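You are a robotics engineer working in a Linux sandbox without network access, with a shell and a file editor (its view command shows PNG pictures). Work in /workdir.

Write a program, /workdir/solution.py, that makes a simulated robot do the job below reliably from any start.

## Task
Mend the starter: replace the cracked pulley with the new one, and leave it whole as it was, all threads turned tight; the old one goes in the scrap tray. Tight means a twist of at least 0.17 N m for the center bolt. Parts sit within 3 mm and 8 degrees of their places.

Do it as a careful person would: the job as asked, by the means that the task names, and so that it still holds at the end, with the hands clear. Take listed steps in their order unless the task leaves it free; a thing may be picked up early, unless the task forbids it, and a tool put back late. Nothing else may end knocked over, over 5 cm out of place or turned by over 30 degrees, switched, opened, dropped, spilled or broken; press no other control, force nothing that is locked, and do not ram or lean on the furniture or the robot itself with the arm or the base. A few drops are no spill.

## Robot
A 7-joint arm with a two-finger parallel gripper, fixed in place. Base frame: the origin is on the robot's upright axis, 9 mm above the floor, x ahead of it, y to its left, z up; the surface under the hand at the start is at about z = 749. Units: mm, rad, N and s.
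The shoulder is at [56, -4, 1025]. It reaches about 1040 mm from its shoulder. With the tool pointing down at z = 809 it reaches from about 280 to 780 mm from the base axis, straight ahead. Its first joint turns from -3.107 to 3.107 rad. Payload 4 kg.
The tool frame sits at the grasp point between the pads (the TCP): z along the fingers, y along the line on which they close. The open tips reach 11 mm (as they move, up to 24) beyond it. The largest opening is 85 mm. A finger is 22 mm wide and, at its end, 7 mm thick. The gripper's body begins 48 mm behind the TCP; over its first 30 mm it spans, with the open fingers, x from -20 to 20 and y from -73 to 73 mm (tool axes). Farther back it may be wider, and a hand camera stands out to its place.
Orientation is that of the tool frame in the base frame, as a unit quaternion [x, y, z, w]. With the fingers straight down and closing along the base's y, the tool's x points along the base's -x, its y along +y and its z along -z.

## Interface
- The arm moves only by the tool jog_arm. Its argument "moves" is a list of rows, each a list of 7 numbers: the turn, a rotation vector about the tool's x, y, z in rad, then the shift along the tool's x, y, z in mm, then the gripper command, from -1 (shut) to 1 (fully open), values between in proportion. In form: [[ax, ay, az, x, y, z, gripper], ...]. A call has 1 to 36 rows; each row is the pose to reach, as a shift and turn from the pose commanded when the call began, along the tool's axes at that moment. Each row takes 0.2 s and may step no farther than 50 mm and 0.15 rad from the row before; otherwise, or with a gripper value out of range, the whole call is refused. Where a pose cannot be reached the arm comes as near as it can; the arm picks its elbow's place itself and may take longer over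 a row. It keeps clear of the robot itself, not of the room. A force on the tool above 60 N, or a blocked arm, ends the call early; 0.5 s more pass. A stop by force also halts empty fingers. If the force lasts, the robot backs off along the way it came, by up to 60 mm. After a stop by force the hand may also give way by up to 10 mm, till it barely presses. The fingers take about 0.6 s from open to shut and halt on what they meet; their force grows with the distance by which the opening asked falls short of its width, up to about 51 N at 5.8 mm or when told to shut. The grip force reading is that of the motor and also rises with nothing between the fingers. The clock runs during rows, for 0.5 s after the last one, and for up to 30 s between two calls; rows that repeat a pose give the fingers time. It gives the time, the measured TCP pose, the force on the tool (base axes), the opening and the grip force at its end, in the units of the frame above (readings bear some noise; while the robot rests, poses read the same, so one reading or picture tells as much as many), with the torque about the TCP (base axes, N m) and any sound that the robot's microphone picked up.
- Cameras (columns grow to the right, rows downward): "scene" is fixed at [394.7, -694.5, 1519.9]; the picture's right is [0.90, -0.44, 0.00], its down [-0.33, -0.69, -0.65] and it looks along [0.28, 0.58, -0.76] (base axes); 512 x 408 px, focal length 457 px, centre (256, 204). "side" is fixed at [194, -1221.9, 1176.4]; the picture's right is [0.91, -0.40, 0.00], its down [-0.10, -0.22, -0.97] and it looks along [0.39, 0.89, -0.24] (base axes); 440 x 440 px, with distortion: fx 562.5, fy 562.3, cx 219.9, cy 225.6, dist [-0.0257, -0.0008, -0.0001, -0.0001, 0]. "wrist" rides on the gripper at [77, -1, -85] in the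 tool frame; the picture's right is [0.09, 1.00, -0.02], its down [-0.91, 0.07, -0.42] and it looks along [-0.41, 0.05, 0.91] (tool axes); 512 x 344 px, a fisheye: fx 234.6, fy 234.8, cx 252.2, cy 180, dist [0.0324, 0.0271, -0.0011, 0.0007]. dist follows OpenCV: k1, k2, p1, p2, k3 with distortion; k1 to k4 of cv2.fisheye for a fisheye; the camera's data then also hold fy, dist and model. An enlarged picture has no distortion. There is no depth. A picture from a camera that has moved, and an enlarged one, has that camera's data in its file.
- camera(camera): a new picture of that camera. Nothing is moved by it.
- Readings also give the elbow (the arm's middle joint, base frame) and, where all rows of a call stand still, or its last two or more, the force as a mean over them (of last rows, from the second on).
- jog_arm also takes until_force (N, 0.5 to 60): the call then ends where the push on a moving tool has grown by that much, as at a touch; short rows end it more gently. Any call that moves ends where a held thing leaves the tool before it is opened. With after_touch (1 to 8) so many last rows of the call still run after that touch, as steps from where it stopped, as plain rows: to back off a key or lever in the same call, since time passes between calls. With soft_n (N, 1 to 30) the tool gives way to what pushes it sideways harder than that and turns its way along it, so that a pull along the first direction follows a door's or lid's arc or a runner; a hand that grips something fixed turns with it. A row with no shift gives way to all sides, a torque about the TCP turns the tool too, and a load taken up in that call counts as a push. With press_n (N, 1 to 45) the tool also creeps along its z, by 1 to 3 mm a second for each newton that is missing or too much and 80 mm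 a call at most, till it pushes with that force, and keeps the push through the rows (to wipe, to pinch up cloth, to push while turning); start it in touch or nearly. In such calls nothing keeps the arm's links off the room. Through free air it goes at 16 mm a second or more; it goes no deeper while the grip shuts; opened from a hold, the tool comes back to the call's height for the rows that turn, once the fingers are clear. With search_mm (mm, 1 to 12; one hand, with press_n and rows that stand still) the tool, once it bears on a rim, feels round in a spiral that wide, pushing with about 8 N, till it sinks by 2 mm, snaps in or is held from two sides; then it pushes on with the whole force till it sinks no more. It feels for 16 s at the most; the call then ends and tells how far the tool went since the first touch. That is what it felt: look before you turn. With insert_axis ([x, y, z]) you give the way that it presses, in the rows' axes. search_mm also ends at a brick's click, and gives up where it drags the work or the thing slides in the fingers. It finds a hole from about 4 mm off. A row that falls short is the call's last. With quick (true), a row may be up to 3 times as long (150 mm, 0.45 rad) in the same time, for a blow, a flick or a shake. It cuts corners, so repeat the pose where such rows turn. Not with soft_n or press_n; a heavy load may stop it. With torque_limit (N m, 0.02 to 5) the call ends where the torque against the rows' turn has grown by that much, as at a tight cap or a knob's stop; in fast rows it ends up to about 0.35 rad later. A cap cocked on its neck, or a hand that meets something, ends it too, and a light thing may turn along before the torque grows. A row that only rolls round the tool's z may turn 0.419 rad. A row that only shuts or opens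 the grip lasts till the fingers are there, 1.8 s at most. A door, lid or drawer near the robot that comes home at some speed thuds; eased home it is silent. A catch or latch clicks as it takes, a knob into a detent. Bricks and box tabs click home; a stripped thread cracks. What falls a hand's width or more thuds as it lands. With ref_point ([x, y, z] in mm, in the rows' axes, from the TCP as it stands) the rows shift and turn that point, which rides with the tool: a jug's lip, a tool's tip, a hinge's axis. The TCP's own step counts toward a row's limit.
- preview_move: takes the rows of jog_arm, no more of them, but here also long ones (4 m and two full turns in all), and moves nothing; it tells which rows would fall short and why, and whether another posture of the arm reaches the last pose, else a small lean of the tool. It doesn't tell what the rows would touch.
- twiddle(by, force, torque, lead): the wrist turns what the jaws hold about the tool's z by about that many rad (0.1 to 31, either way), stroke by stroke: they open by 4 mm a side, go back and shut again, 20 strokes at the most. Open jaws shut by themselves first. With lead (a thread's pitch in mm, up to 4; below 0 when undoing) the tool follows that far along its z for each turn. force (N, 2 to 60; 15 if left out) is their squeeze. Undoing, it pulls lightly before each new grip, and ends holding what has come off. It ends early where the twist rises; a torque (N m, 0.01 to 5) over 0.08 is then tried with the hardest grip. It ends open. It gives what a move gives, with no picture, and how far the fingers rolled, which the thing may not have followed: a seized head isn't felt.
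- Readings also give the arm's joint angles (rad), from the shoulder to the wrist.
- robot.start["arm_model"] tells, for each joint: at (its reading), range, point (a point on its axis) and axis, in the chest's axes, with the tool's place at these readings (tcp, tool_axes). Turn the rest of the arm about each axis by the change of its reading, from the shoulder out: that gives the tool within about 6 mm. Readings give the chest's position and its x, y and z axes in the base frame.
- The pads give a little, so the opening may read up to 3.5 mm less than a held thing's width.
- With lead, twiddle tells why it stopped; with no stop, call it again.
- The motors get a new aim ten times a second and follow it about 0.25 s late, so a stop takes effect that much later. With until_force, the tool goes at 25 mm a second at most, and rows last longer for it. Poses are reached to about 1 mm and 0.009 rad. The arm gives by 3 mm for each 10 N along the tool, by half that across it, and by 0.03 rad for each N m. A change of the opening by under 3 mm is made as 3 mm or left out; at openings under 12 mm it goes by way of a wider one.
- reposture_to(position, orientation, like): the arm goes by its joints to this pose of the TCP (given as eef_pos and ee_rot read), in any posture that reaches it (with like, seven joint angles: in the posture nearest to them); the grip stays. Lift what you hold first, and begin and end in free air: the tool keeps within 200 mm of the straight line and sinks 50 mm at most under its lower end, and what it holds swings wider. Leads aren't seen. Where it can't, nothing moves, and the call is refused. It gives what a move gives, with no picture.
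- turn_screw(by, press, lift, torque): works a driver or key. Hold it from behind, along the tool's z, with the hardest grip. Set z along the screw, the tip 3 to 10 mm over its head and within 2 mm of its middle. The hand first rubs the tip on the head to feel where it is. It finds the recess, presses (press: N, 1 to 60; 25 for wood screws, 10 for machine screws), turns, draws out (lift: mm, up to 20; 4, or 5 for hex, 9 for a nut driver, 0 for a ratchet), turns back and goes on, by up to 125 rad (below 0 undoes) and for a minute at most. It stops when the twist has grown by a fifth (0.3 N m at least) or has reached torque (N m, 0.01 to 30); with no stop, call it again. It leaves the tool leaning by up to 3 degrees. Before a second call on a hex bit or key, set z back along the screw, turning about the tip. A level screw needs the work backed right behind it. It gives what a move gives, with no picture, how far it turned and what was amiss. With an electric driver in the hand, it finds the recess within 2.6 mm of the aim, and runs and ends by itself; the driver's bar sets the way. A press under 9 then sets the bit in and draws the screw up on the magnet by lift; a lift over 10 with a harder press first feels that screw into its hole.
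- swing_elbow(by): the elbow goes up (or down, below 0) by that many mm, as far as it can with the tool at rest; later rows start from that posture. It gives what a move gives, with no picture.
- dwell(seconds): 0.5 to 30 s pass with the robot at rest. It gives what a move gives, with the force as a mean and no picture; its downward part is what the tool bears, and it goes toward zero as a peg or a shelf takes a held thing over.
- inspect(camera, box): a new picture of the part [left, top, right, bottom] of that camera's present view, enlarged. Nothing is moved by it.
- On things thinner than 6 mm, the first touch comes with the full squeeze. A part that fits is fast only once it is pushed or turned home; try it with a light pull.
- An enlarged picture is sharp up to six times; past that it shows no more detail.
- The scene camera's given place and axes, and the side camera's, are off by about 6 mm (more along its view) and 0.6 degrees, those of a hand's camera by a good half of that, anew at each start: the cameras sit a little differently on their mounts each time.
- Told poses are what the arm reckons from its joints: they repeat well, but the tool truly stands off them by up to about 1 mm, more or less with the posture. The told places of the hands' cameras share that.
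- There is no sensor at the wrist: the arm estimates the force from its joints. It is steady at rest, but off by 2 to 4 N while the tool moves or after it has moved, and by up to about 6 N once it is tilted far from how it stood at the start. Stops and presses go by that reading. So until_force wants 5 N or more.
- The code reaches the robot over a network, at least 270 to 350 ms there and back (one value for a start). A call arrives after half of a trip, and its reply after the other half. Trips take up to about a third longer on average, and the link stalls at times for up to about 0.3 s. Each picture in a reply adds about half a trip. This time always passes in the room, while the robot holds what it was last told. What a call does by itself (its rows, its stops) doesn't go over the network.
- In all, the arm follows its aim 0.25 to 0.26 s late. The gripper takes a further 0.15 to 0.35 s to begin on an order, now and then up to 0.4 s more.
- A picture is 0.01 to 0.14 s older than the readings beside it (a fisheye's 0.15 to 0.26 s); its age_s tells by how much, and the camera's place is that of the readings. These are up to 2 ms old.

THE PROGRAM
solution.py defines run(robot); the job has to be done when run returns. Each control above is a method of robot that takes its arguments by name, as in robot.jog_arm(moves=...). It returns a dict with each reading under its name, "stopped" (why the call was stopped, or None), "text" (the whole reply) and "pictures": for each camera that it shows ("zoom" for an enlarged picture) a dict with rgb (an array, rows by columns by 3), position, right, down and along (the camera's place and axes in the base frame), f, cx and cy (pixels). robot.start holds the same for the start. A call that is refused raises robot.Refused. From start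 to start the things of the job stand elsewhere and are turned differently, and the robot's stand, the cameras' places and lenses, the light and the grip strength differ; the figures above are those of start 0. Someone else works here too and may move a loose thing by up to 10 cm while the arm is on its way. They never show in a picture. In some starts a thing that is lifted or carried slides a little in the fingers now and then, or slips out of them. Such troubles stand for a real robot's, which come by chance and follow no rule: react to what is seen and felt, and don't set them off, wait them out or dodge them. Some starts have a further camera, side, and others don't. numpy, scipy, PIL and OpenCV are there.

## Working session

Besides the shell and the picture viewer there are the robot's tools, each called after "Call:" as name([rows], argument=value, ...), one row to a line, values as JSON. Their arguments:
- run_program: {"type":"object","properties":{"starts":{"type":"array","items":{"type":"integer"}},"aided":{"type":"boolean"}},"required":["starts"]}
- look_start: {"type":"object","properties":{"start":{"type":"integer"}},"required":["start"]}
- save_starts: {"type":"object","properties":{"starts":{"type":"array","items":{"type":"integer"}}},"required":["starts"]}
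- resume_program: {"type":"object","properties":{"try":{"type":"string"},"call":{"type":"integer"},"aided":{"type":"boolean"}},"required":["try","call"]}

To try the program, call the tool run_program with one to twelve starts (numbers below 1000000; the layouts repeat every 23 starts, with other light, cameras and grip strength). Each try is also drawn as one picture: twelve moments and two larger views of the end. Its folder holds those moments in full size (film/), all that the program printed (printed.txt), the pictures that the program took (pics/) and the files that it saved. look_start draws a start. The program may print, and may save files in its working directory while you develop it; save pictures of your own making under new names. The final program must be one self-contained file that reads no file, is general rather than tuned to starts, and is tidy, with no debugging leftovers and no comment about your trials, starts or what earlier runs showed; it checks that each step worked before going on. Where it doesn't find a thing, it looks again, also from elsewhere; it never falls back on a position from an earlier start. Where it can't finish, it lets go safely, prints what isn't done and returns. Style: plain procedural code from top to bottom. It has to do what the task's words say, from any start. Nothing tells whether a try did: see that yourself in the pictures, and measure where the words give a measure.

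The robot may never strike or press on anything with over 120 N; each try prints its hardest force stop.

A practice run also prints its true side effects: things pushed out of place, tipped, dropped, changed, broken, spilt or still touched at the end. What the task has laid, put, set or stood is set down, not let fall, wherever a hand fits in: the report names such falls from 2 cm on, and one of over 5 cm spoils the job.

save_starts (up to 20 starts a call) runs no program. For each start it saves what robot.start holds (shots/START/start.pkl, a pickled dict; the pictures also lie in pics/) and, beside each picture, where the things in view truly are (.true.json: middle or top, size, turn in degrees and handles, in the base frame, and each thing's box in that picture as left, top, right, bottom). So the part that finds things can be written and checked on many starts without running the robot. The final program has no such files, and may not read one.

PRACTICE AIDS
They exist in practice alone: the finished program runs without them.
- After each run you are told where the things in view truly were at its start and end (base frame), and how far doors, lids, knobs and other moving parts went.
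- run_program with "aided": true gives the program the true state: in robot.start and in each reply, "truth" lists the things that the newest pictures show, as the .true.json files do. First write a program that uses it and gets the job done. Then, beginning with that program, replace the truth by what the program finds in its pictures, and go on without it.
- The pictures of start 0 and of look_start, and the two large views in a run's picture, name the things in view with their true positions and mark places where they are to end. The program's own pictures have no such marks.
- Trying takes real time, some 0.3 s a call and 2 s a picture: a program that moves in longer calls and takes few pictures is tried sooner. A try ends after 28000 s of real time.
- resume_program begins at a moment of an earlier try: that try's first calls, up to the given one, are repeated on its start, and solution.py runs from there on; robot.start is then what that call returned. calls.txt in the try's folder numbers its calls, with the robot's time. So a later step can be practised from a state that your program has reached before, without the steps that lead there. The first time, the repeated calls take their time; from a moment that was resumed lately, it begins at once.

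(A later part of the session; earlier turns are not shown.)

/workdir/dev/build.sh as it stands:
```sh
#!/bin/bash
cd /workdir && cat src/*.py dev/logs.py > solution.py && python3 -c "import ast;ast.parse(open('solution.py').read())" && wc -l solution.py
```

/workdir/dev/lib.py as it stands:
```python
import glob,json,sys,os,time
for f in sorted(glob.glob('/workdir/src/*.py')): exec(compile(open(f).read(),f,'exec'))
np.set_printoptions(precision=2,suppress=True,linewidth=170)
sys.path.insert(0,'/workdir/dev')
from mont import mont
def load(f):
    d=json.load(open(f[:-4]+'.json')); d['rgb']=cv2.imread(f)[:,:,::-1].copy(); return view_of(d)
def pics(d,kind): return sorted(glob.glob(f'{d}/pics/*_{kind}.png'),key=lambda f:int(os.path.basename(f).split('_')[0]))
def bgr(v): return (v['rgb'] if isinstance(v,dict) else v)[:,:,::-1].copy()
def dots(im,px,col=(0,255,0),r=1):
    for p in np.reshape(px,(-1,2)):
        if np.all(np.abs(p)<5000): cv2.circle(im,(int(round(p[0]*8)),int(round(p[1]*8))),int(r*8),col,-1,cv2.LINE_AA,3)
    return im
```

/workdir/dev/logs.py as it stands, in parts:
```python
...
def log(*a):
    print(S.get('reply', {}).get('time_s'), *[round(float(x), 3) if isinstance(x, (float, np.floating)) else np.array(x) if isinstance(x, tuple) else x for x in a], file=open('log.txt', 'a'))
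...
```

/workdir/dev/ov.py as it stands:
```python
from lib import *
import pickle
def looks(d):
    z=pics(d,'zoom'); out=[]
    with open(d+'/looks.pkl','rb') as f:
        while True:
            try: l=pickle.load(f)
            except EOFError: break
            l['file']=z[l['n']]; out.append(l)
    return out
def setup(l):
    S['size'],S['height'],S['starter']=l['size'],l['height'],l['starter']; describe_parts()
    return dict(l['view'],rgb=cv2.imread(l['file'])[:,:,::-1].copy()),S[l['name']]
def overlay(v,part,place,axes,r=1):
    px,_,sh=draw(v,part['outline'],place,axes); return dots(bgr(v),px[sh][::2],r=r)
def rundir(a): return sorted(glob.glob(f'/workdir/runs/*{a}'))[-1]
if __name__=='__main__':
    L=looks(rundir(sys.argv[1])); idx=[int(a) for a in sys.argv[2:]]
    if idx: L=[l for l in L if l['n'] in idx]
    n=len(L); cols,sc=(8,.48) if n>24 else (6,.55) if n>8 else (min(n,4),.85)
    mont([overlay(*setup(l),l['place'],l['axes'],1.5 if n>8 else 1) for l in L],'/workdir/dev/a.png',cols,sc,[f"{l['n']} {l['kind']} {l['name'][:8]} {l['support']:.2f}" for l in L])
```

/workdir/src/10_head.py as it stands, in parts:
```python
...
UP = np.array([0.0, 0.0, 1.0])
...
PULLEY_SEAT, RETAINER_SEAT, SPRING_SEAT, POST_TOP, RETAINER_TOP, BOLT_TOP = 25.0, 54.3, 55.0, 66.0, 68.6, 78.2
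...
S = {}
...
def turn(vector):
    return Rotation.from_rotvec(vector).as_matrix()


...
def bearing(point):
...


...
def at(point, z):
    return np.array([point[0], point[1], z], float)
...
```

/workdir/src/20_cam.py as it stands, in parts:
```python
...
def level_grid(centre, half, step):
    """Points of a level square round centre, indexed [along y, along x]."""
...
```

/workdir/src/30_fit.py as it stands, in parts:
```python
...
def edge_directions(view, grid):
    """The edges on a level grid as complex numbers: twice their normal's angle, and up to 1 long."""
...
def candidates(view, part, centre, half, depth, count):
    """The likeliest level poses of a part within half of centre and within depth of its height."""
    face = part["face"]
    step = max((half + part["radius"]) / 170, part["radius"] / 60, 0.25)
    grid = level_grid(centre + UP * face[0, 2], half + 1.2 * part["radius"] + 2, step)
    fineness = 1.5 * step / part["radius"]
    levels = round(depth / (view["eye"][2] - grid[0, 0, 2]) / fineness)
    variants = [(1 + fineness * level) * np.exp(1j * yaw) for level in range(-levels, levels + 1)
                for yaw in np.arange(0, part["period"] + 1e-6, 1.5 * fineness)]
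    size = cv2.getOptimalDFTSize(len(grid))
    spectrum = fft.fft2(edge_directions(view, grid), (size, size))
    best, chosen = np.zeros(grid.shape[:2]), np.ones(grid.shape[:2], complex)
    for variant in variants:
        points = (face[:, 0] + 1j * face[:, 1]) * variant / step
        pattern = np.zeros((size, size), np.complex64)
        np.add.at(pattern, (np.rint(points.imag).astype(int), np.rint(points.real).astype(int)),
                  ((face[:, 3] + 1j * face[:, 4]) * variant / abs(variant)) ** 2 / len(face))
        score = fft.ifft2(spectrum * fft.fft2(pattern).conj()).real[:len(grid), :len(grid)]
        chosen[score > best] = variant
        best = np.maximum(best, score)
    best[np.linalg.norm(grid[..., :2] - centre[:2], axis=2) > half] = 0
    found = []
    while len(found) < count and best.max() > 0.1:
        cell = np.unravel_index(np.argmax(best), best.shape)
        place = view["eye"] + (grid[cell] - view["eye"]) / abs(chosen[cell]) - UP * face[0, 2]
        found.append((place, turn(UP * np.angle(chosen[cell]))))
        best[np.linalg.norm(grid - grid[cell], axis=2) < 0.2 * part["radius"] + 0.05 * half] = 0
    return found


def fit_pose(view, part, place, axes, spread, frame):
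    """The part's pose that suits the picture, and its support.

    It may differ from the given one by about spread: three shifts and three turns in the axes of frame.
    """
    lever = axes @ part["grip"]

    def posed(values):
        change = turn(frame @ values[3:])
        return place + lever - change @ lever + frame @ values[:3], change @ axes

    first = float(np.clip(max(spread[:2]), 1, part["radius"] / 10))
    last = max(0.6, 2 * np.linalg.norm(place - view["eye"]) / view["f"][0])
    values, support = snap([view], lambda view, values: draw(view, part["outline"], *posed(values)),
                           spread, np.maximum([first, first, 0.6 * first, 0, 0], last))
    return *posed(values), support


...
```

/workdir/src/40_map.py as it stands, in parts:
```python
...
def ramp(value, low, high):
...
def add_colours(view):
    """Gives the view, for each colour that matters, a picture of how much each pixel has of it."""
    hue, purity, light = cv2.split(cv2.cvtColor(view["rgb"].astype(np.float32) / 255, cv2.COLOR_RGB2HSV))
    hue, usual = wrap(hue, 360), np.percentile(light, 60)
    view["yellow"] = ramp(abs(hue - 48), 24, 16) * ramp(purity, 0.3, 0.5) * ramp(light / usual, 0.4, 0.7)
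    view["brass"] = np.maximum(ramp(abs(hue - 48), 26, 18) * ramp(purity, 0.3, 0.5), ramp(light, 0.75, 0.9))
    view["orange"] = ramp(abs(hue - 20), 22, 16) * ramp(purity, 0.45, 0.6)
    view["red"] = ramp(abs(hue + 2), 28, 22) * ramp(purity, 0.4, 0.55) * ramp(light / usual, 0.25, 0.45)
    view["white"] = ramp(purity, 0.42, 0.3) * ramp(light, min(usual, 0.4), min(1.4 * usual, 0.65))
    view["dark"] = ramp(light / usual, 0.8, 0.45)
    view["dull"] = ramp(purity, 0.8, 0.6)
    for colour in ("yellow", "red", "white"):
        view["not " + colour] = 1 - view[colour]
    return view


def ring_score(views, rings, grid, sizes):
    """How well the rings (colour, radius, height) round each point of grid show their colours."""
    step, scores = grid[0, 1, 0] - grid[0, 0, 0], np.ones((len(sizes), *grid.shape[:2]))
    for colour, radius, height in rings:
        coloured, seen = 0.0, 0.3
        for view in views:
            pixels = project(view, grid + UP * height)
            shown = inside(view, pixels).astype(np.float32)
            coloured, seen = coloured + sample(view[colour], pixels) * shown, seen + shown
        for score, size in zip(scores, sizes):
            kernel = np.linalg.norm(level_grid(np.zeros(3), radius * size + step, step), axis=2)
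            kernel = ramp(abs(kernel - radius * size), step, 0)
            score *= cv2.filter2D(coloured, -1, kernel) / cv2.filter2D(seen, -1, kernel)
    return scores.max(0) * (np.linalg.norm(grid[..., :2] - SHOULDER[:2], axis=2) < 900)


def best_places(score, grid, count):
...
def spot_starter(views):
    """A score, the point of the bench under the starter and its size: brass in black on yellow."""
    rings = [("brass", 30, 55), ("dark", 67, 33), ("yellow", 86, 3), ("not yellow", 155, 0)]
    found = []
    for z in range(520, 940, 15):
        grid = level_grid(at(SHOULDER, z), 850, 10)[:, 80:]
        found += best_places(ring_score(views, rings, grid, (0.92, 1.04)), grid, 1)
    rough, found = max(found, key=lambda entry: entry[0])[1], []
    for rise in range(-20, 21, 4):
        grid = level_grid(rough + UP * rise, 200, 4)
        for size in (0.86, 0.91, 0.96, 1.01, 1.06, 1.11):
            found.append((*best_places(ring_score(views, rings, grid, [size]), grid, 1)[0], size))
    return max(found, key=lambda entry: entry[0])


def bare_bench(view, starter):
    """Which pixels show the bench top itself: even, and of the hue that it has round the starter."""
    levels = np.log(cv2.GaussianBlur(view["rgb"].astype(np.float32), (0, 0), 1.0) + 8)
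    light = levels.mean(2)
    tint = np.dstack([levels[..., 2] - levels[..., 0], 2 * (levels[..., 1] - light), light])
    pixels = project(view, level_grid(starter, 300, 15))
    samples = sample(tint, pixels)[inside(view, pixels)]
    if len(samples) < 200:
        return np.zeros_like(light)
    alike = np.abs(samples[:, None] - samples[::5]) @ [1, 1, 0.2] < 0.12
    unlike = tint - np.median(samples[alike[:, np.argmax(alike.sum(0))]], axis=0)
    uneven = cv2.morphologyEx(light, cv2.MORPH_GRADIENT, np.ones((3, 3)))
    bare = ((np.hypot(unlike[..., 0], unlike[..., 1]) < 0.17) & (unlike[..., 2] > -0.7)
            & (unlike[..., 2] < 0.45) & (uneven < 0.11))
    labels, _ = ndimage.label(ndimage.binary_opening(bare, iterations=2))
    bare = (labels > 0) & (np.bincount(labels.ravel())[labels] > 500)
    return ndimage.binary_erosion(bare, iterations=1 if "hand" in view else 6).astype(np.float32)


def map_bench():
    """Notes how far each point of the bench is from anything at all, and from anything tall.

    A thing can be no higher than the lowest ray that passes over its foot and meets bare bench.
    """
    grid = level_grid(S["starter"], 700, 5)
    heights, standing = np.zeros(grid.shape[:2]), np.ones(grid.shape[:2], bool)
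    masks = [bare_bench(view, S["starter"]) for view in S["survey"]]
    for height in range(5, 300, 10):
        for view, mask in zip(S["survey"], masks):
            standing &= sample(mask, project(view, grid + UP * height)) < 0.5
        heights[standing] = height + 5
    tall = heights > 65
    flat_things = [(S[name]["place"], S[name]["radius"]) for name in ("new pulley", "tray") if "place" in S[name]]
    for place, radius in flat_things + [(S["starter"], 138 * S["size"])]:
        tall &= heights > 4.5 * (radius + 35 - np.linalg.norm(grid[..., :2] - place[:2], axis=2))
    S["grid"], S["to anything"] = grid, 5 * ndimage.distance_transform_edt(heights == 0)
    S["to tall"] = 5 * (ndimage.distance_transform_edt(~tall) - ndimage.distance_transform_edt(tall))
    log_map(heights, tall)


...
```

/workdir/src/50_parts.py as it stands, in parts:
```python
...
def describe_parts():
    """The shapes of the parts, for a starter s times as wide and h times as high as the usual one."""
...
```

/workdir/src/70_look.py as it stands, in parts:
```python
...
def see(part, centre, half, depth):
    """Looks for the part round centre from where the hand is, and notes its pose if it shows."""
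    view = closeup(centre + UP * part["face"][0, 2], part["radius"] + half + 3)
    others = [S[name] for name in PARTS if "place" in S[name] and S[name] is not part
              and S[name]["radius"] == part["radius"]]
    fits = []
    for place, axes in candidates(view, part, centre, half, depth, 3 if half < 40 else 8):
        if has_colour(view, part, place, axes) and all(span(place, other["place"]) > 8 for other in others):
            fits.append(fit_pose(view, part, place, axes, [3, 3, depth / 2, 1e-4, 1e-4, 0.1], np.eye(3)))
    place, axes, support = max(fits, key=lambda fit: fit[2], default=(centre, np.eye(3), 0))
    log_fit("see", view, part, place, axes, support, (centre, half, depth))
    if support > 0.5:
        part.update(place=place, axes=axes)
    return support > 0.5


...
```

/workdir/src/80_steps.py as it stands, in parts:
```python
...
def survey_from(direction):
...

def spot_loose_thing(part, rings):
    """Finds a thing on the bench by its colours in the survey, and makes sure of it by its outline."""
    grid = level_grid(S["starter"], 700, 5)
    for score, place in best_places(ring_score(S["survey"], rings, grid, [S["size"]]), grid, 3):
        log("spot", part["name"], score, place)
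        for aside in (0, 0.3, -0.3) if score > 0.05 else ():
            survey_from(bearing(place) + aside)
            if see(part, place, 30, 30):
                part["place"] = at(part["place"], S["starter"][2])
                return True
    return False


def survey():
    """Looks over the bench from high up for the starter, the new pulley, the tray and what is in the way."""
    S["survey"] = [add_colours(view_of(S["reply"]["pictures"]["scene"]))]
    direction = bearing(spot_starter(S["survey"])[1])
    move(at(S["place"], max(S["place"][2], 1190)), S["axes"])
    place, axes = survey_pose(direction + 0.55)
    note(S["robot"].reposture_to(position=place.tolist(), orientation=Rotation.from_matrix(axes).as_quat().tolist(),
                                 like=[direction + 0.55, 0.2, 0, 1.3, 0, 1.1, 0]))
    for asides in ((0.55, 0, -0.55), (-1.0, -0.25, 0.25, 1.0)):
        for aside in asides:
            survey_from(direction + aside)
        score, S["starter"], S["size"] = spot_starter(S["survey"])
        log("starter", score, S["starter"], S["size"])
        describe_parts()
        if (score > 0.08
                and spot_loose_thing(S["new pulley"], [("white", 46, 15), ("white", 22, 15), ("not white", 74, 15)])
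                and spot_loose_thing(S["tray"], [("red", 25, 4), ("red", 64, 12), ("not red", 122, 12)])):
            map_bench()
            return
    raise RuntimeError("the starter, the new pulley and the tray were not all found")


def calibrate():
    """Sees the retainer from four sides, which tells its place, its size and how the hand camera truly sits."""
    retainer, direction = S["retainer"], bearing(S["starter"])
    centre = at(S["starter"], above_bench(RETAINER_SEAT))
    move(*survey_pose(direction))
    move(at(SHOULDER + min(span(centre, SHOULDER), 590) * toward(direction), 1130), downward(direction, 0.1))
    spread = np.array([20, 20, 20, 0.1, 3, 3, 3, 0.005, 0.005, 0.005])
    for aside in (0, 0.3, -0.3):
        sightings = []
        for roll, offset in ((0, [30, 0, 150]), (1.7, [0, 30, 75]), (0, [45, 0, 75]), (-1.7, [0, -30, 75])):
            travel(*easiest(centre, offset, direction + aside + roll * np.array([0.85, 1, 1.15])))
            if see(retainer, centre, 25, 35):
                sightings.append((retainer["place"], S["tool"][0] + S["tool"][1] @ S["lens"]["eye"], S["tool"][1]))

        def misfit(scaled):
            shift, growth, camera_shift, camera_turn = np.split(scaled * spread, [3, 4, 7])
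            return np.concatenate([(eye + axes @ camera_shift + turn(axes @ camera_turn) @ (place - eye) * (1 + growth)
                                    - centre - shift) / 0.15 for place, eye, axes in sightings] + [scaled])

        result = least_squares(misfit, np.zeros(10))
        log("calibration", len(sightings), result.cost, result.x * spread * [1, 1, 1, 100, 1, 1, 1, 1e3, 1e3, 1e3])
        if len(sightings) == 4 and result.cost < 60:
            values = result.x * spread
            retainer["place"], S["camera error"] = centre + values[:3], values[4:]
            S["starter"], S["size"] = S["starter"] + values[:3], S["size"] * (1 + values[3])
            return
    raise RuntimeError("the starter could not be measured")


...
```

View /workdir/dev/a.png

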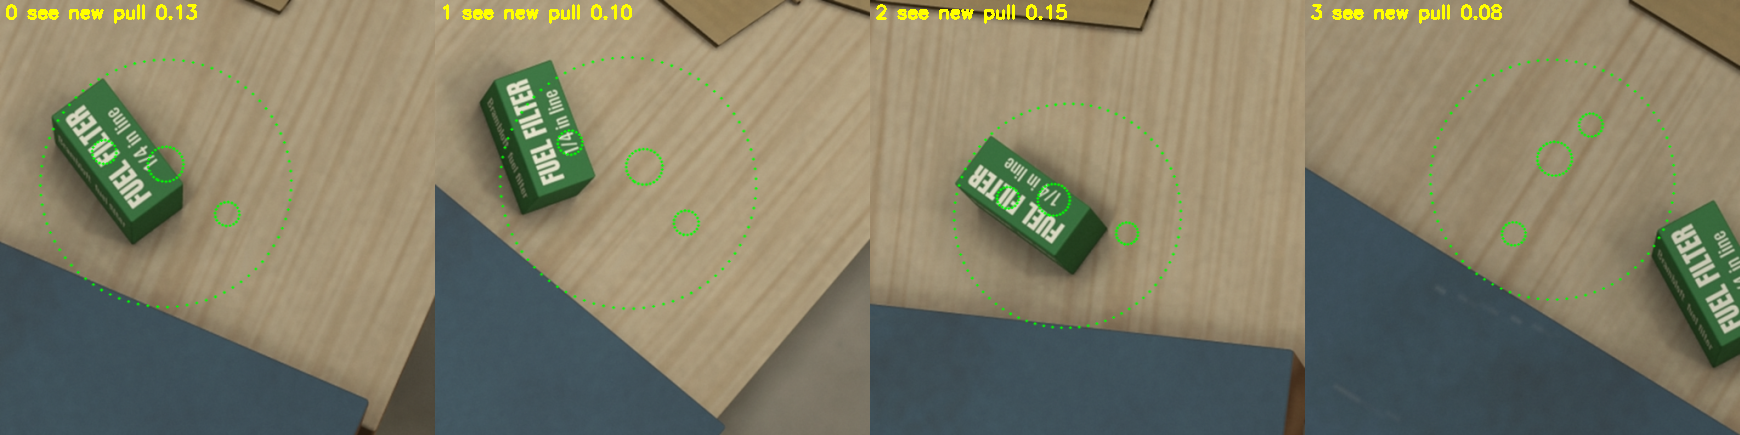

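```bash
cd /workdir && python3 - <<'EOF'
p='src/80_steps.py'; t=open(p).read()
a=t.index('def spot_loose_thing'); b=t.index('def survey():')
t=t[:a]+'''def spot_loose_thing(part, rings):
    """Finds a thing on the bench by its colours in the survey, and makes sure of it by its outline."""
    grid = level_grid(S["starter"], 700, 5)
    scores = [ndimage.gaussian_filter(ring_score([dict(view, bare=bare_bench(view))], rings, grid, [S["size"]]), 1.5)
              for view in S["survey"]]
    for score, place in best_places(np.sum(scores, axis=0), grid, 3):
        log("spot", part["name"], score, place)
        for aside in (0, 0.3, -0.3) if score > 0.02 else ():
            survey_from(bearing(place) + aside)
            if see(part, place, 30, 60):
                eye = S["survey"][-1]["eye"]
                growth = (eye[2] - place[2]) / (eye[2] - part["place"][2])
                part["place"], S["size"] = eye + (part["place"] - eye) * growth, S["size"] * growth
                describe_parts()
                return True
    return False


'''+t[b:]
t=t.replace('''                and spot_loose_thing(S["new pulley"], [("white", 46, 15), ("white", 22, 15), ("not white", 74, 15)])
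                and spot_loose_thing(S["tray"], [("red", 25, 4), ("red", 64, 12), ("not red", 122, 12)])):''','''                and spot_loose_thing(S["tray"], [("red", 25, 4), ("red", 64, 12), ("bare", 125, 0)])
                and spot_loose_thing(S["new pulley"], [("white", 22, 15), ("white", 46, 15), ("bare", 88, 0)])):''')
open(p,'w').write(t)
p='src/40_map.py'; t=open(p).read()
t=t.replace('''    for colour in ("yellow", "red", "white"):
        view["not " + colour] = 1 - view[colour]
''','''    view["not yellow"] = 1 - view["yellow"]
''').replace('def bare_bench(view, starter)','def bare_bench(view)').replace('level_grid(starter, 300, 15)','level_grid(S["starter"], 300, 15)').replace('bare_bench(view, S["starter"])','bare_bench(view)')
t=t.replace('[("brass", 30, 55), ("dark", 67, 33), ("yellow", 86, 3), ("not yellow", 155, 0)]','[("brass", 33, 55), ("dark", 66, 30), ("yellow", 90, 3), ("not yellow", 145, 0)]')
open(p,'w').write(t)
p='src/30_fit.py'; t=open(p).read()
t=t.replace('lever = axes @ part["grip"]','lever = axes @ part.get("grip", UP)')
open(p,'w').write(t)
EOF
cd dev && cat > t8.py <<'EOF'
from lib import *
ims=[]
for d in sorted(glob.glob('../runs/00[89]_*')):
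    TT=json.load(open(d+'/truth.json')); T={t['name']:t for t in TT}
    z=T['new pulley']['foot_top_z'][0]; C=at(T['pawl retainer']['centre'],z);N=at(T['new pulley']['centre'],z);Q=at(T['scrap tray'].get('top') or T['scrap tray']['centre'],z)
    w=pics(d,'wrist'); s=pics(d,'scene')
    t0=time.time()
    first=[add_colours(load(f)) for f in [s[0]]]
    s0,c0,_=spot_starter(first)
    views=[add_colours(load(f)) for f in [s[0]]+w[1:4]]
    for v in views[1:]: v['hand']=1
    s1,c1,sz=spot_starter(views); S['starter']=c1
    grid=level_grid(c1,700,5)
    f=lambda rings: best_places(np.sum([ndimage.gaussian_filter(ring_score([dict(v,bare=bare_bench(v))],rings,grid,[sz]),1.5) for v in views],0),grid,2)
    n=f([("white", 22, 15), ("white", 46, 15), ("bare", 88, 0)]); q=f([("red", 25, 4), ("red", 64, 12), ("bare", 125, 0)])
    print(d[-7:],'%.2f %.2f'%(s0,bearing(c0)-bearing(C)),'%.2f'%s1,(c1-C).round(),'%.2f'%(sz/T['new pulley']['size'][0]*116),'N %.2f %.2f'%(n[0][0],n[1][0]),(n[0][1]-N)[:2],'Q %.2f %.2f'%(q[0][0],q[1][0]),(q[0][1]-Q)[:2],round(time.time()-t0,1))
for n in range(23):
    j=json.load(open(f'../shots/{n}/pics/000_scene.true.json')); T={t['name']:t for t in (j if isinstance(j,list) else j['things'])}
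    s0,c0,_=spot_starter([add_colours(load(f'../shots/{n}/pics/000_scene.png'))]); print('%.2f/%.2f'%(s0,bearing(c0)-bearing(T['pawl retainer']['centre'])),end=' ')
EOF
python3 t8.py; cd ..; dev/build.sh
```

```text
_start1 0.27 0.03 0.49 [ 2. -5. -1.] 0.97 N 0.78 0.25 [4. 1.] Q 1.33 0.17 [6. 0.] 3.9
start13 0.29 0.17 0.47 [ 6.  0. -4.] 1.01 N 1.00 0.21 [ 5. -6.] Q 1.37 0.25 [11.  2.] 3.9
_start9 0.26 0.07 0.49 [3. 1. 7.] 0.98 N 0.83 0.35 [5. 1.] Q 1.23 0.18 [3. 0.] 3.8
start25 0.26 0.05 0.50 [-2. -5.  6.] 0.99 N 1.13 0.59 [-3. -4.] Q 1.39 0.25 [2. 2.] 3.9
start26 0.25 -0.04 0.56 [ 1. -5.  0.] 0.98 N 1.17 0.29 [ 1. -6.] Q 1.07 0.15 [12. -7.] 3.8
start28 0.24 -0.01 0.54 [1. 4. 7.] 0.97 N 1.28 0.36 [1. 1.] Q 0.89 0.15 [11.  3.] 3.9
start29 0.22 0.02 0.54 [ 0. -5.  6.] 0.96 N 0.65 0.45 [ 4. -5.] Q 1.47 0.23 [  0. -11.] 3.9
start30 0.23 -0.03 0.52 [ 0. -6. -1.] 0.96 N 1.28 0.23 [ 1. -4.] Q 1.23 0.26 [  3. -10.] 3.9
start31 0.27 0.05 0.35 [-9. -2. 11.] 0.93 N 1.19 0.26 [-4. -7.] Q 1.23 0.20 [ -9. -14.] 3.9
start33 0.26 0.03 0.36 [ 4. -6. -1.] 0.96 N 0.88 0.31 [ 4. -7.] Q 0.81 0.21 [  0. -13.] 3.8
start34 0.28 -0.09 0.53 [ 8.  2. 10.] 0.98 N 0.95 0.22 [9. 2.] Q 1.63 0.27 [11.  0.] 3.8
start35 0.26 0.03 0.44 [ 0. -2. -7.] 0.99 N 0.79 0.34 [ 8. -6.] Q 1.19 0.37 [ -4. -13.] 3.7
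start40 0.27 -0.03 0.59 [-4. -5.  3.] 0.97 N 1.50 0.60 [-1. -1.] Q 1.03 0.29 [ 0. -5.] 3.7
start43 0.26 -0.05 0.55 [-1.  0.  1.] 0.98 N 1.29 0.44 [-6. -4.] Q 1.32 0.30 [ 1. -1.] 3.7
start45 0.28 -0.07 0.38 [ 0. -1.  2.] 1.01 N 0.65 0.59 [-3. -1.] Q 1.40 0.15 [-1. -9.] 3.7
0.29/0.06 0.27/0.03 0.31/0.01 0.26/0.04 0.25/0.08 0.23/-0.04 0.24/-0.02 0.26/0.05 0.27/0.15 0.26/0.07 0.24/-0.09 0.28/-0.23 0.26/0.09 0.29/0.17 0.29/0.03 0.22/0.04 0.26/0.13 0.26/-0.01 0.24/0.18 0.28/-0.02 0.29/0.05 0.24/-0.03 0.24/0.04 1054 solution.py
```

Call:
run_program(starts=[0,45], aided=true)

```text
start 0: the program ran to its end; ended at 104 s after 41 calls; force stops 0; side effects: none; picture: runs/012_start0/film.png
truly, at the start (base frame, mm): new pulley middle [638.0, -400.0, 764.0], turned 13.0 degrees; starter pawl middle [666.0, -261.0, 795.0], turned -93.0 degrees; starter pawl middle [664.0, -189.0, 795.0], turned 87.0 degrees; pawl retainer middle [665.0, -225.0, 810.0], turned -93.0 degrees; center bolt middle [665.0, -225.0, 814.0], turned -93.0 degrees; cracked pulley middle [665.0, -225.0, 789.0], turned -93.0 degrees; scrap tray top [683.0, 38.0, 753.0], turned -73.0 degrees; brake fluid bottle middle [377.0, -152.0, 859.0], turned -39.0 degrees; scrap tray middle [683.0, 38.0, 760.0], turned -73.0 degrees
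truly, at the end (base frame, mm): new pulley middle [638.0, -400.0, 764.0], turned 13.0 degrees; starter pawl middle [666.0, -261.0, 795.0], turned -93.0 degrees; starter pawl middle [664.0, -189.0, 795.0], turned 87.0 degrees; pawl retainer middle [665.0, -225.0, 810.0], turned -93.0 degrees; center bolt middle [665.0, -225.0, 814.0], turned -93.0 degrees; cracked pulley middle [665.0, -225.0, 789.0], turned -93.0 degrees; scrap tray top [683.0, 38.0, 753.0], turned -73.0 degrees; brake fluid bottle middle [377.0, -152.0, 859.0], turned -39.0 degrees; scrap tray middle [683.0, 38.0, 760.0], turned -73.0 degrees; mineral spirits bottle middle [833.0, -489.0, 869.0], turned -79.0 degrees; leaflet middle [993.0, -156.0, 878.0], turned -90.0 degrees
Not finished: the starter could not be measured

start 45: the program ran to its end; ended at 102 s after 41 calls; force stops 0; side effects: none; picture: runs/012_start45/film.png
truly, at the start (base frame, mm): new pulley middle [587.0, 110.0, 756.0], turned -10.0 degrees; starter pawl middle [657.0, -206.0, 784.0], turned -88.0 degrees; starter pawl middle [650.0, -143.0, 784.0], turned 92.0 degrees; pawl retainer middle [654.0, -175.0, 798.0], turned -88.0 degrees; center bolt middle [654.0, -175.0, 801.0], turned -88.0 degrees; cracked pulley middle [654.0, -175.0, 778.0], turned -88.0 degrees; scrap tray top [615.0, -427.0, 747.0], turned -68.0 degrees
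truly, at the end (base frame, mm): new pulley middle [587.0, 110.0, 756.0], turned -10.0 degrees; starter pawl middle [657.0, -206.0, 784.0], turned -88.0 degrees; starter pawl middle [650.0, -143.0, 784.0], turned 92.0 degrees; pawl retainer middle [654.0, -175.0, 798.0], turned -88.0 degrees; center bolt middle [654.0, -175.0, 801.0], turned -88.0 degrees; cracked pulley middle [654.0, -175.0, 778.0], turned -88.0 degrees; scrap tray top [615.0, -427.0, 747.0], turned -68.0 degrees; leaflet middle [878.0, -169.0, 868.0], turned -100.0 degrees; scrap tray middle [615.0, -427.0, 753.0], turned -68.0 degrees
Not finished: the starter could not be measured
```

```bash
cd /workdir && head -11 runs/012_start0/log.txt; head -11 runs/012_start45/log.txt; cd dev; python3 ov.py 012_start45 0 1 2 3
```

```text
20.3 starter 0.445 [ 660. -226.  767.] 0.96
20.3 spot tray 1.2 [685.  34. 767.]
28.2 #0 see tray [676.67  34.63 787.29] 16.6 0.0 sup 1.0
28.2 spot new pulley 1.43 [ 635. -401.  767.]
33.8 #1 see new pulley [ 631.64 -398.78  764.68] 12.6 0.0 sup 1.0 err [-6.36  1.22 15.68] -0.4 tilt 0
43.0 #2 see retainer [ 666.04 -227.65  814.54] 0.0 0.0 sup 1.0 err [ 1.04 -2.65 11.54]  tilt 0
48.6 #3 see retainer [ 667.81 -201.89  846.53] 0.0 0.0 sup 1.0 err [ 2.81 23.11 43.53]  tilt 0
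54.0 #4 see retainer [ 666.12 -227.17  812.38] -0.0 0.0 sup 1.0 err [ 1.12 -2.17  9.38]  tilt 0
59.3 #5 see retainer [ 662.32 -227.48  812.46] 0.0 0.0 sup 1.0 err [-2.68 -2.48  9.46]  tilt 0
59.3 calibration 4 10429.999 [  -1.86   13.27   23.74  -16.17  -26.12   20.72    6.39  196.97   44.27 -102.41]
66.8 #6 see retainer [ 666.81 -227.13  814.53] 0.0 0.0 sup 1.0 err [ 1.81 -2.13 11.53]  tilt 0
19.1 starter 0.376 [ 654. -176.  745.] 0.91
19.1 spot tray 1.448 [ 614. -431.  745.]
24.3 #0 see tray [ 614.31 -428.68  746.06] 22.1 0.0 sup 1.0
24.3 spot new pulley 0.652 [584. 109. 745.]
30.5 #1 see new pulley [587.65 108.5  742.28] 169.4 0.0 sup 1.0 err [ 0.65 -1.5  -0.72] -0.6 tilt 0
42.3 #2 see retainer [ 655.1  -176.43  793.79] -0.0 0.0 sup 1.0 err [ 1.1  -1.43  2.79]  tilt 0
47.6 #3 see retainer [ 650.66 -165.07  817.48] -0.0 0.0 sup 0.34 err [-3.34  9.93 26.48]  tilt 0
53.0 #4 see retainer [ 670.07 -175.99  830.16] -0.0 0.0 sup 0.28 err [16.07 -0.99 39.16]  tilt 0
58.3 #5 see retainer [ 649.63 -195.41  823.06] 0.0 0.0 sup 0.36 err [ -4.37 -20.41  32.06]  tilt 0
58.3 calibration 1 0.018 [ 1.5  -0.61 -2.3  -1.27 -0.03 -0.   -0.06  0.   -0.03  0.  ]
65.5 #6 see retainer [ 655.26 -175.65  794.07] -0.0 0.0 sup 1.0 err [ 1.26 -0.65  3.07]  tilt 0
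```

View /workdir/dev/a.png

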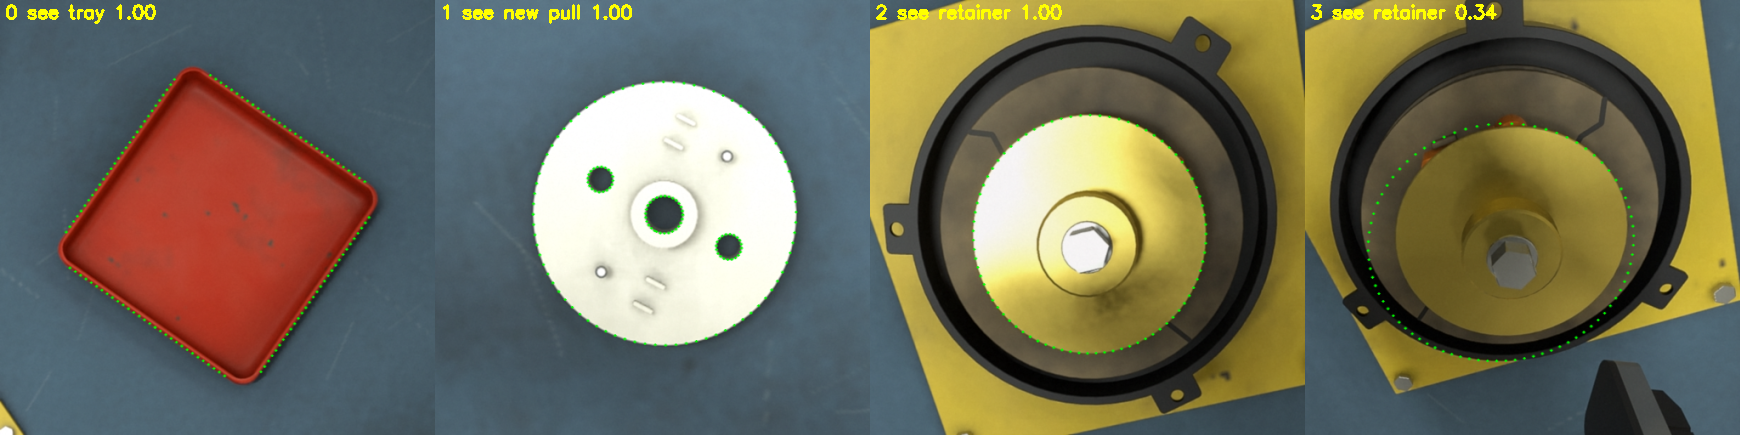

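```bash
cd /workdir && python3 - <<'EOF'
p='src/30_fit.py'; t=open(p).read()
a=t.index('    levels = round(depth'); b=t.index('def fit_pose')
t=t[:a]+'''    levels = round(depth / (view["eye"][2] - grid[0, 0, 2]) / fineness)
    scales = 1 + fineness * np.arange(-levels, levels + 1)
    size = cv2.getOptimalDFTSize(len(grid))
    spectrum = fft.fft2(edge_directions(view, grid), (size, size))
    best, yaws = np.zeros((2, len(scales), *grid.shape[:2]))
    for level, scale in enumerate(scales):
        for yaw in np.arange(0, part["period"] + 1e-6, 1.5 * fineness):
            points = (face[:, 0] + 1j * face[:, 1]) * np.exp(1j * yaw) * scale / step
            pattern = np.zeros((size, size), np.complex64)
            np.add.at(pattern, (np.rint(points.imag).astype(int), np.rint(points.real).astype(int)),
                      ((face[:, 3] + 1j * face[:, 4]) * np.exp(1j * yaw)) ** 2 / len(face))
            score = fft.ifft2(spectrum * fft.fft2(pattern).conj()).real[:len(grid), :len(grid)]
            yaws[level][score > best[level]] = yaw
            best[level] = np.maximum(best[level], score)
    best[:, np.linalg.norm(grid[..., :2] - centre[:2], axis=2) > half] = 0
    found = []
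    while len(found) < count and best.max() > 0.1:
        level, row, column = np.unravel_index(np.argmax(best), best.shape)
        place = view["eye"] + (grid[row, column] - view["eye"]) / scales[level] - UP * face[0, 2]
        found.append((place, turn(UP * yaws[level, row, column])))
        near = np.linalg.norm(grid - grid[row, column], axis=2) < 0.2 * part["radius"] + 0.05 * half
        best[max(level - 2, 0):level + 3, near] = 0
    return found


'''+t[b:]
open(p,'w').write(t)
p='src/40_map.py'; t=open(p).read()
t=t.replace('ramp(abs(hue - 48), 26, 18) * ramp(purity, 0.3, 0.5)','ramp(abs(hue - 48), 26, 18) * ramp(purity, 0.4, 0.55)').replace('axis=2) < 900)','axis=2) < 860)')
open(p,'w').write(t)
p='src/70_look.py'; t=open(p).read()
t=t.replace('3 if half < 40 else 8','4 if half < 40 else 10')
open(p,'w').write(t)
p='src/80_steps.py'; t=open(p).read()
t=t.replace('''            if see(retainer, centre, 25, 35):
''','''            if see(retainer, centre, *((15, 12) if sightings else (25, 35))):
                centre = retainer["place"]
''').replace('''            S["starter"], S["size"] = S["starter"] + values[:3], S["size"] * (1 + values[3])''','''            S["starter"], S["size"] = retainer["place"] - UP * RETAINER_SEAT, S["size"] * (1 + values[3])''')
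t=t.replace('grid, 3):','grid, 4):')
open(p,'w').write(t)
EOF
dev/build.sh
```

```text
1056 solution.py
```

Call:
run_program(starts=[0], aided=true)

```text
start 0: the program ran to its end; ended at 1033 s after 325 calls; force stops 0; side effects: none; picture: runs/013_start0/film.png
truly, at the start (base frame, mm): new pulley middle [638.0, -400.0, 764.0], turned 13.0 degrees; starter pawl middle [666.0, -261.0, 795.0], turned -93.0 degrees; starter pawl middle [664.0, -189.0, 795.0], turned 87.0 degrees; pawl retainer middle [665.0, -225.0, 810.0], turned -93.0 degrees; center bolt middle [665.0, -225.0, 814.0], turned -93.0 degrees; cracked pulley middle [665.0, -225.0, 789.0], turned -93.0 degrees; scrap tray top [683.0, 38.0, 753.0], turned -73.0 degrees; scrap tray middle [683.0, 38.0, 760.0], turned -73.0 degrees; paint can middle [369.0, -340.0, 826.0], turned 62.0 degrees
truly, at the end (base frame, mm): new pulley middle [665.0, -225.0, 789.0], turned 87.0 degrees; starter pawl middle [667.0, -261.0, 795.0], turned -93.0 degrees; starter pawl middle [664.0, -189.0, 795.0], turned 88.0 degrees; pawl retainer middle [665.0, -225.0, 810.0], turned -85.0 degrees; center bolt middle [665.0, -225.0, 815.0], turned -29.0 degrees; cracked pulley middle [684.0, 38.0, 768.0], turned -64.0 degrees; scrap tray top [683.0, 38.0, 753.0], turned -73.0 degrees; scrap tray middle [683.0, 38.0, 760.0], turned -73.0 degrees; leaflet middle [993.0, -156.0, 878.0], turned -90.0 degrees; spark plug middle [607.0, 437.0, 798.0], turned -93.0 degrees
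done
```

```bash
cd /workdir && cut -c1-200 runs/013_start0/log.txt | tail -n +6 | head -130
```

```text
43.2 #2 see retainer [ 665.96 -227.63  814.46] 0.0 0.0 sup 1.0 err [ 0.96 -2.63 11.46]  tilt 0
50.1 #3 see retainer [ 667.15 -223.06  812.7 ] 0.0 0.0 sup 0.99 err [2.15 1.94 9.7 ]  tilt 0
58.4 #4 see retainer [ 666.43 -226.99  811.95] 0.0 0.0 sup 1.0 err [ 1.43 -1.99  8.95]  tilt 0
66.8 #5 see retainer [ 662.6  -227.73  812.13] 0.0 0.0 sup 1.0 err [-2.4  -2.73  9.13]  tilt 0
66.8 calibration 4 3.154 [ 2.73  2.38 -4.76  2.91 -1.78 -0.19 -0.17  6.72  6.29  0.6 ]
78.3 touch [ 632.8 -213.4  828.9] [-0.8, -0.2, 2.5]
80.2 press [ 633.  -213.5  828.8] [-1.6, 0.0, 5.4]
91.5 touch [ 500.6 -140.6  773. ] [-1.7, -0.9, 2.3]
93.4 press [ 500.7 -140.7  773. ] [-2.0, 0.5, 6.0]
94.8 levels 804.597 748.81 0.994 1.022
105.6 touch [ 665.3 -225.5  851.4] [-2.4, -0.2, -0.1]
107.4 press [ 665.4 -225.5  851.3] [-4.9, 0.7, 6.4]
111.8 bolt top 78.282
188.1   note ['fingers rolled: -15.533', 'strokes: 6'] [665.1, -225.2, 848.5] 22.6
204.7 touch [ 665.2 -225.4  854.6] [0.8, -2.3, 2.5]
206.5 press [ 665.4 -225.4  854.6] [-0.3, -2.0, 6.1]
211.4 bolt top 81.579
281.8   note ['fingers rolled: -13.09', 'strokes: 5'] [665.2, -225.5, 849.8] 24.1
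299.6 touch [ 666.1 -225.8  856.9] [-0.3, 1.1, 1.5]
301.4 press [ 666.  -225.3  856.9] [-2.0, 1.7, 6.7]
306.0 bolt top 83.883
358.1   note ['fingers rolled: -10.123', 'strokes: 4', 'stopped: it has come off its thread and is still held'] [665.6, -225.6, 855.9] 14.1
373.9 #6 see retainer [ 664.93 -225.68  802.73] 0.0 0.0 sup 1.0 err [-0.07 -0.68 -0.27]  tilt 0
373.9 at? retainer [ 184.6  -100.33   53.92] None
373.9 grip [ 0.01  5.89  0.   -0.29]
390.8 took retainer 36.3 36.379 [-0.63 -0.22  0.35] [-0.73 -0.22  0.25]
397.7 #7 held retainer [ 480.73 -124.45  791.26] 5.7 0.1 sup 1.0 err [-0.27 -0.45  0.26]  tilt 1
403.2 lowered [ 0.32  0.21 -0.05] [-0.3, -1.4, 0.6]
410.8 #8 see retainer [ 480.8  -124.39  748.69] 0.0 0.0 sup 1.0 err [-0.2   0.61 -0.31]  tilt 0
410.8 at? retainer [ 0.47  0.95 -0.12] None
417.8 #9 see spring [ 665.27 -225.41  802.85] 0.0 0.0 sup 0.75 err [ 0.27 -0.41 -1.15]  tilt 0
417.8 at? spring [ 159.94 -220.06   54.04] None
417.8 grip [ 0.01  5.89  0.   -0.01]
427.1 took spring 21.5 21.971 [0.23 0.21 0.07] [0.13 0.21 0.07]
434.1 #10 held spring [504.87  -6.34 790.5 ] 22.0 0.2 sup 0.68 err [-0.13 -0.34 -0.5 ]  tilt 0
439.5 lowered [ 0.21 -0.6  -0.31] [-1.5, 0.6, 1.7]
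447.1 #11 see spring [505.53  -5.48 747.63] 0.0 0.0 sup 0.74 err [ 0.53  0.52 -1.37]  tilt 0
447.1 at? spring [ 0.2  -0.13 -1.18] None
454.4 #12 see old pulley [ 665.46 -225.32  773.33] 87.1 0.0 sup 0.87 err [ 0.46 -0.32 -0.67] 0.1 tilt 0
454.4 #13 see old pulley [ 665.45 -225.31  773.32] 87.1 0.0 sup 0.88 err [ 0.45 -0.31 -0.68] 0.1 tilt 0
454.4 at? old pulley [ 195.12 -334.96   24.51] None
454.4 grip [0.33 3.14 0.   5.37]
467.8 took old pulley 29.6 29.635 [ 0.15  0.11 -0.16] [ 0.05  0.11 -0.16]
479.6 #14 held old pulley [469.59 108.94 790.49] 127.4 0.2 sup 0.87 err [ 0.59 -0.06 -0.51] 0.4 tilt 0
485.1 lowered [-0.07 -0.25 -0.82] [-2.4, 0.7, 1.7]
493.7 #15 see old pulley [470.76 109.82 748.2 ] 127.5 0.0 sup 1.0 err [ 0.76 -0.18 -0.8 ] 0.5 tilt 0
493.7 at? old pulley [ 0.43  0.17 -0.61] None
501.2 #16 see empty housing [ 667.03 -227.09  772.79] 0.6 0.0 sup 0.26
507.2 #17 see new pulley [ 638.4  -400.07  748.74] 12.8 0.0 sup 1.0 err [ 0.4  -0.07 -0.26] -0.2 tilt 0
507.2 at? new pulley [ -26.93 -174.72  -24.93] -1.297
507.2 grip [0.38 5.11 0.   6.62]
518.4 took new pulley 29.2 29.635 [-0.4   0.07  0.31] [-0.4   0.17  0.21]
525.4 #18 held new pulley [ 666.19 -225.73  823.05] 86.9 0.2 sup 0.97 err [ 0.19 -0.73 -0.95] -0.1 tilt 0
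536.7 lowered [ 0.19 -0.17 -0.62] [-0.3, -0.5, 1.5]
544.7 #19 see new pulley [ 665.58 -225.16  773.22] 87.0 0.0 sup 0.86 err [-0.42 -0.16 -0.78] 0.0 tilt 0
544.7 at? new pulley [ 0.25  0.19 -0.45] -0.001
552.4 #20 see first pawl [446.37 136.56 763.71] 127.2 0.0 sup 0.77 err [ 0.37  0.56 -1.29] 0.2 tilt 0
552.4 at? first pawl [-218.73  325.89  -25.42] 0.701
552.4 grip [ 0.03 -1.57  0.   -0.05]
562.1 took first pawl 8.9 8.686 [-0.61  0.21  0.72] [-0.21  0.01  0.72]
572.7 #21 held first pawl [ 665.03 -189.11  823.55] 87.2 0.1 sup 1.0 err [ 0.03 -0.11 -1.45] 0.2 tilt 0
577.6 lowered [ 0.3  -0.43  8.12] [0.1, -1.5, 2.7]
580.4 pressed 0 [ 0.1  -0.63  4.52] [1.0, -1.4, 2.3]
597.9   note ['the tool went since the first touch: [-0.3, 1.0, -4.1]'] [661.1, -188.8, 818.9] 8.9
597.9 pressed 2 [ 0.1   0.37 -0.88] [-1.1, -2.7, 7.7]
605.9 #22 see first pawl [ 664.61 -189.26  788.3 ] 88.2 0.0 sup 1.0 err [ 0.61 -0.26 -1.7 ] 0.2 tilt 0
605.9 at? first pawl [-0.5   0.07 -0.83] 0.02
612.1 #23 see second pawl [493.22  82.65 763.35] -52.4 0.0 sup 0.99 err [-0.78 -0.35 -1.65] 0.6 tilt 0
612.1 at? second pawl [-172.85  343.66  -25.78] 0.708
612.1 grip [ 0.07  1.57  0.   -0.05]
621.3 took second pawl 8.9 8.686 [ 0.24  0.16 -0.01] [ 0.24  0.16 -0.01]
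631.7 #24 held second pawl [ 665.45 -260.88  823.54] -92.8 0.1 sup 0.97 err [-1.55  0.12 -1.46] 0.2 tilt 0
636.8 lowered [ 0.07 -0.29  8.42] [0.9, -0.7, 0.6]
639.6 pressed 0 [ 0.17 -0.29  8.12] [-1.3, 0.0, 7.5]
642.5   note ['the tool went since the first touch: [-0.6, -0.2, -8.7]', 'stopped in row 10: it sank and bears again, or is held from two sides; the commanded pose is now the measured one'] [670.5, -2
642.5 pressed 2 [-0.53 -0.39 -0.68] [0.2, 0.2, 2.6]
650.7 #25 see second pawl [ 666.59 -260.73  788.63] -92.8 0.0 sup 0.99 err [-0.41  0.27 -1.37] 0.2 tilt 0
650.7 at? second pawl [ 0.52  0.27 -0.5 ] 0.003
657.7 #26 see spring [505.44  -5.63 747.36] 0.0 0.0 sup 0.75 err [ 0.44  0.37 -1.64]  tilt 0
657.7 at? spring [-159.89  219.72  -56.15] None
657.7 grip [ 0.    0.    0.   -0.36]
668.6 took spring 21.5 21.971 [-0.04  0.43  0.07] [-0.04  0.43  0.07]
676.5 #27 held spring [ 664.97 -225.41  823.28] -20.1 0.2 sup 0.57 err [-0.03 -0.41 -1.72]  tilt 0
676.5 #27 slid spring [ 665.07 -225.42  823.55] -20.1 2.5 sup 0.72 err [ 0.07 -0.42 -1.45]  tilt 0
682.9 lowered [ 0.4  -0.11 -0.64] [-0.2, -0.2, 1.1]
690.4 #28 see spring [ 666.05 -226.97  802.73] 0.0 0.0 sup 0.69 err [ 0.05 -1.97 -1.27]  tilt 0
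690.4 at? spring [ 0.72 -1.62 -0.77] None
697.6 #29 see retainer [ 480.84 -124.68  748.74] -0.0 0.0 sup 1.0 err [-0.16  0.32 -0.26]  tilt 0
697.6 at? retainer [-184.49  100.67  -54.07] None
697.6 grip [ 0.03  5.89  0.   -0.36]
708.1 took retainer 36.3 36.379 [-0.14 -0.22  0.03] [-0.24 -0.32 -0.07]
716.0 #30 held retainer [ 664.99 -225.35  823.71] 2.1 0.2 sup 0.81 err [-0.01 -0.35 -0.29]  tilt 0
722.4 lowered [ 0.52 -0.25  0.1 ] [-2.1, 0.2, 1.6]
730.1 #31 see retainer [ 664.6  -225.46  802.61] 0.0 0.0 sup 1.0 err [-0.4  -0.46 -0.39]  tilt 0
730.1 at? retainer [-0.73 -0.12 -0.19] None
738.2 touch [ 665.3 -225.4  858.7] [-1.5, -1.2, 4.0]
740.0 press [ 665.4 -225.5  858.7] [-2.1, -1.0, 6.1]
744.4 bolt top 85.7
807.2   note ['fingers rolled: 15.708', 'strokes: 6'] [665.2, -225.8, 848.8] 21.5
825.3 touch [ 665.1 -225.5  855.5] [0.8, 1.2, 3.4]
827.1 press [ 665.1 -225.6  855.5] [0.1, 1.5, 5.7]
831.6 bolt top 82.5
891.7   note ['fingers rolled: 13.265', 'strokes: 5'] [665.6, -225.9, 845.3] 22.6
910.1 touch [ 665.4 -225.5  852.9] [-2.5, 1.8, 3.2]
911.9 press [ 665.5 -225.7  852.8] [-3.5, 2.0, 7.0]
916.6 bolt top 79.798
969.4   note ['fingers rolled: 8.657', 'strokes: 5', 'stopped: the twist at the wrist rose to the torque asked for'] [665.2, -225.5, 843.9] 23.7
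978.3 touch [ 665.4 -225.7  851.4] [-0.6, -0.2, 2.9]
980.1 press [ 665.6 -225.8  851.4] [-1.2, 0.1, 5.6]
984.6 bolt top 78.388
992.6 #32 see tray [683.54  37.9  749.69] 16.7 0.0 sup 1.0 err [ 0.54 -0.1   0.69] -0.3 tilt 0
997.8 #33 see old pulley [470.05 110.01 748.16] 127.5 0.0 sup 0.99 err [ 0.05  0.01 -0.84] 0.5 tilt 0
997.8 at? old pulley [-213.49   72.11   -4.63] None
997.8 grip [0.   4.32 0.   0.06]
1011.1 took old pulley 29.2 29.635 [-0.05  0.09 -0.4 ] [-0.15  0.29 -0.5 ]
1019.1 #34 held old pulley [682.64  38.   790.72] 115.9 0.4 sup 0.94 err [ 0.64  0.   -0.28] -0.1 tilt 0
1024.6 lowered [ 0.15 -0.22 -0.27] [-2.0, 0.2, 4.2]
1032.6 #35 see old pulley [684.03  38.19 752.3 ] 115.8 0.0 sup 1.0 err [ 0.03  0.19 -0.7 ] -0.2 tilt 0
1032.6 at? old pulley [ 0.49  0.28 -0.49] None
```

```bash
cd /workdir/dev && python3 ov.py 013_start0 9 10 11 16 20 21 22 24 27 28 19 30
```

```text
(no output)
```

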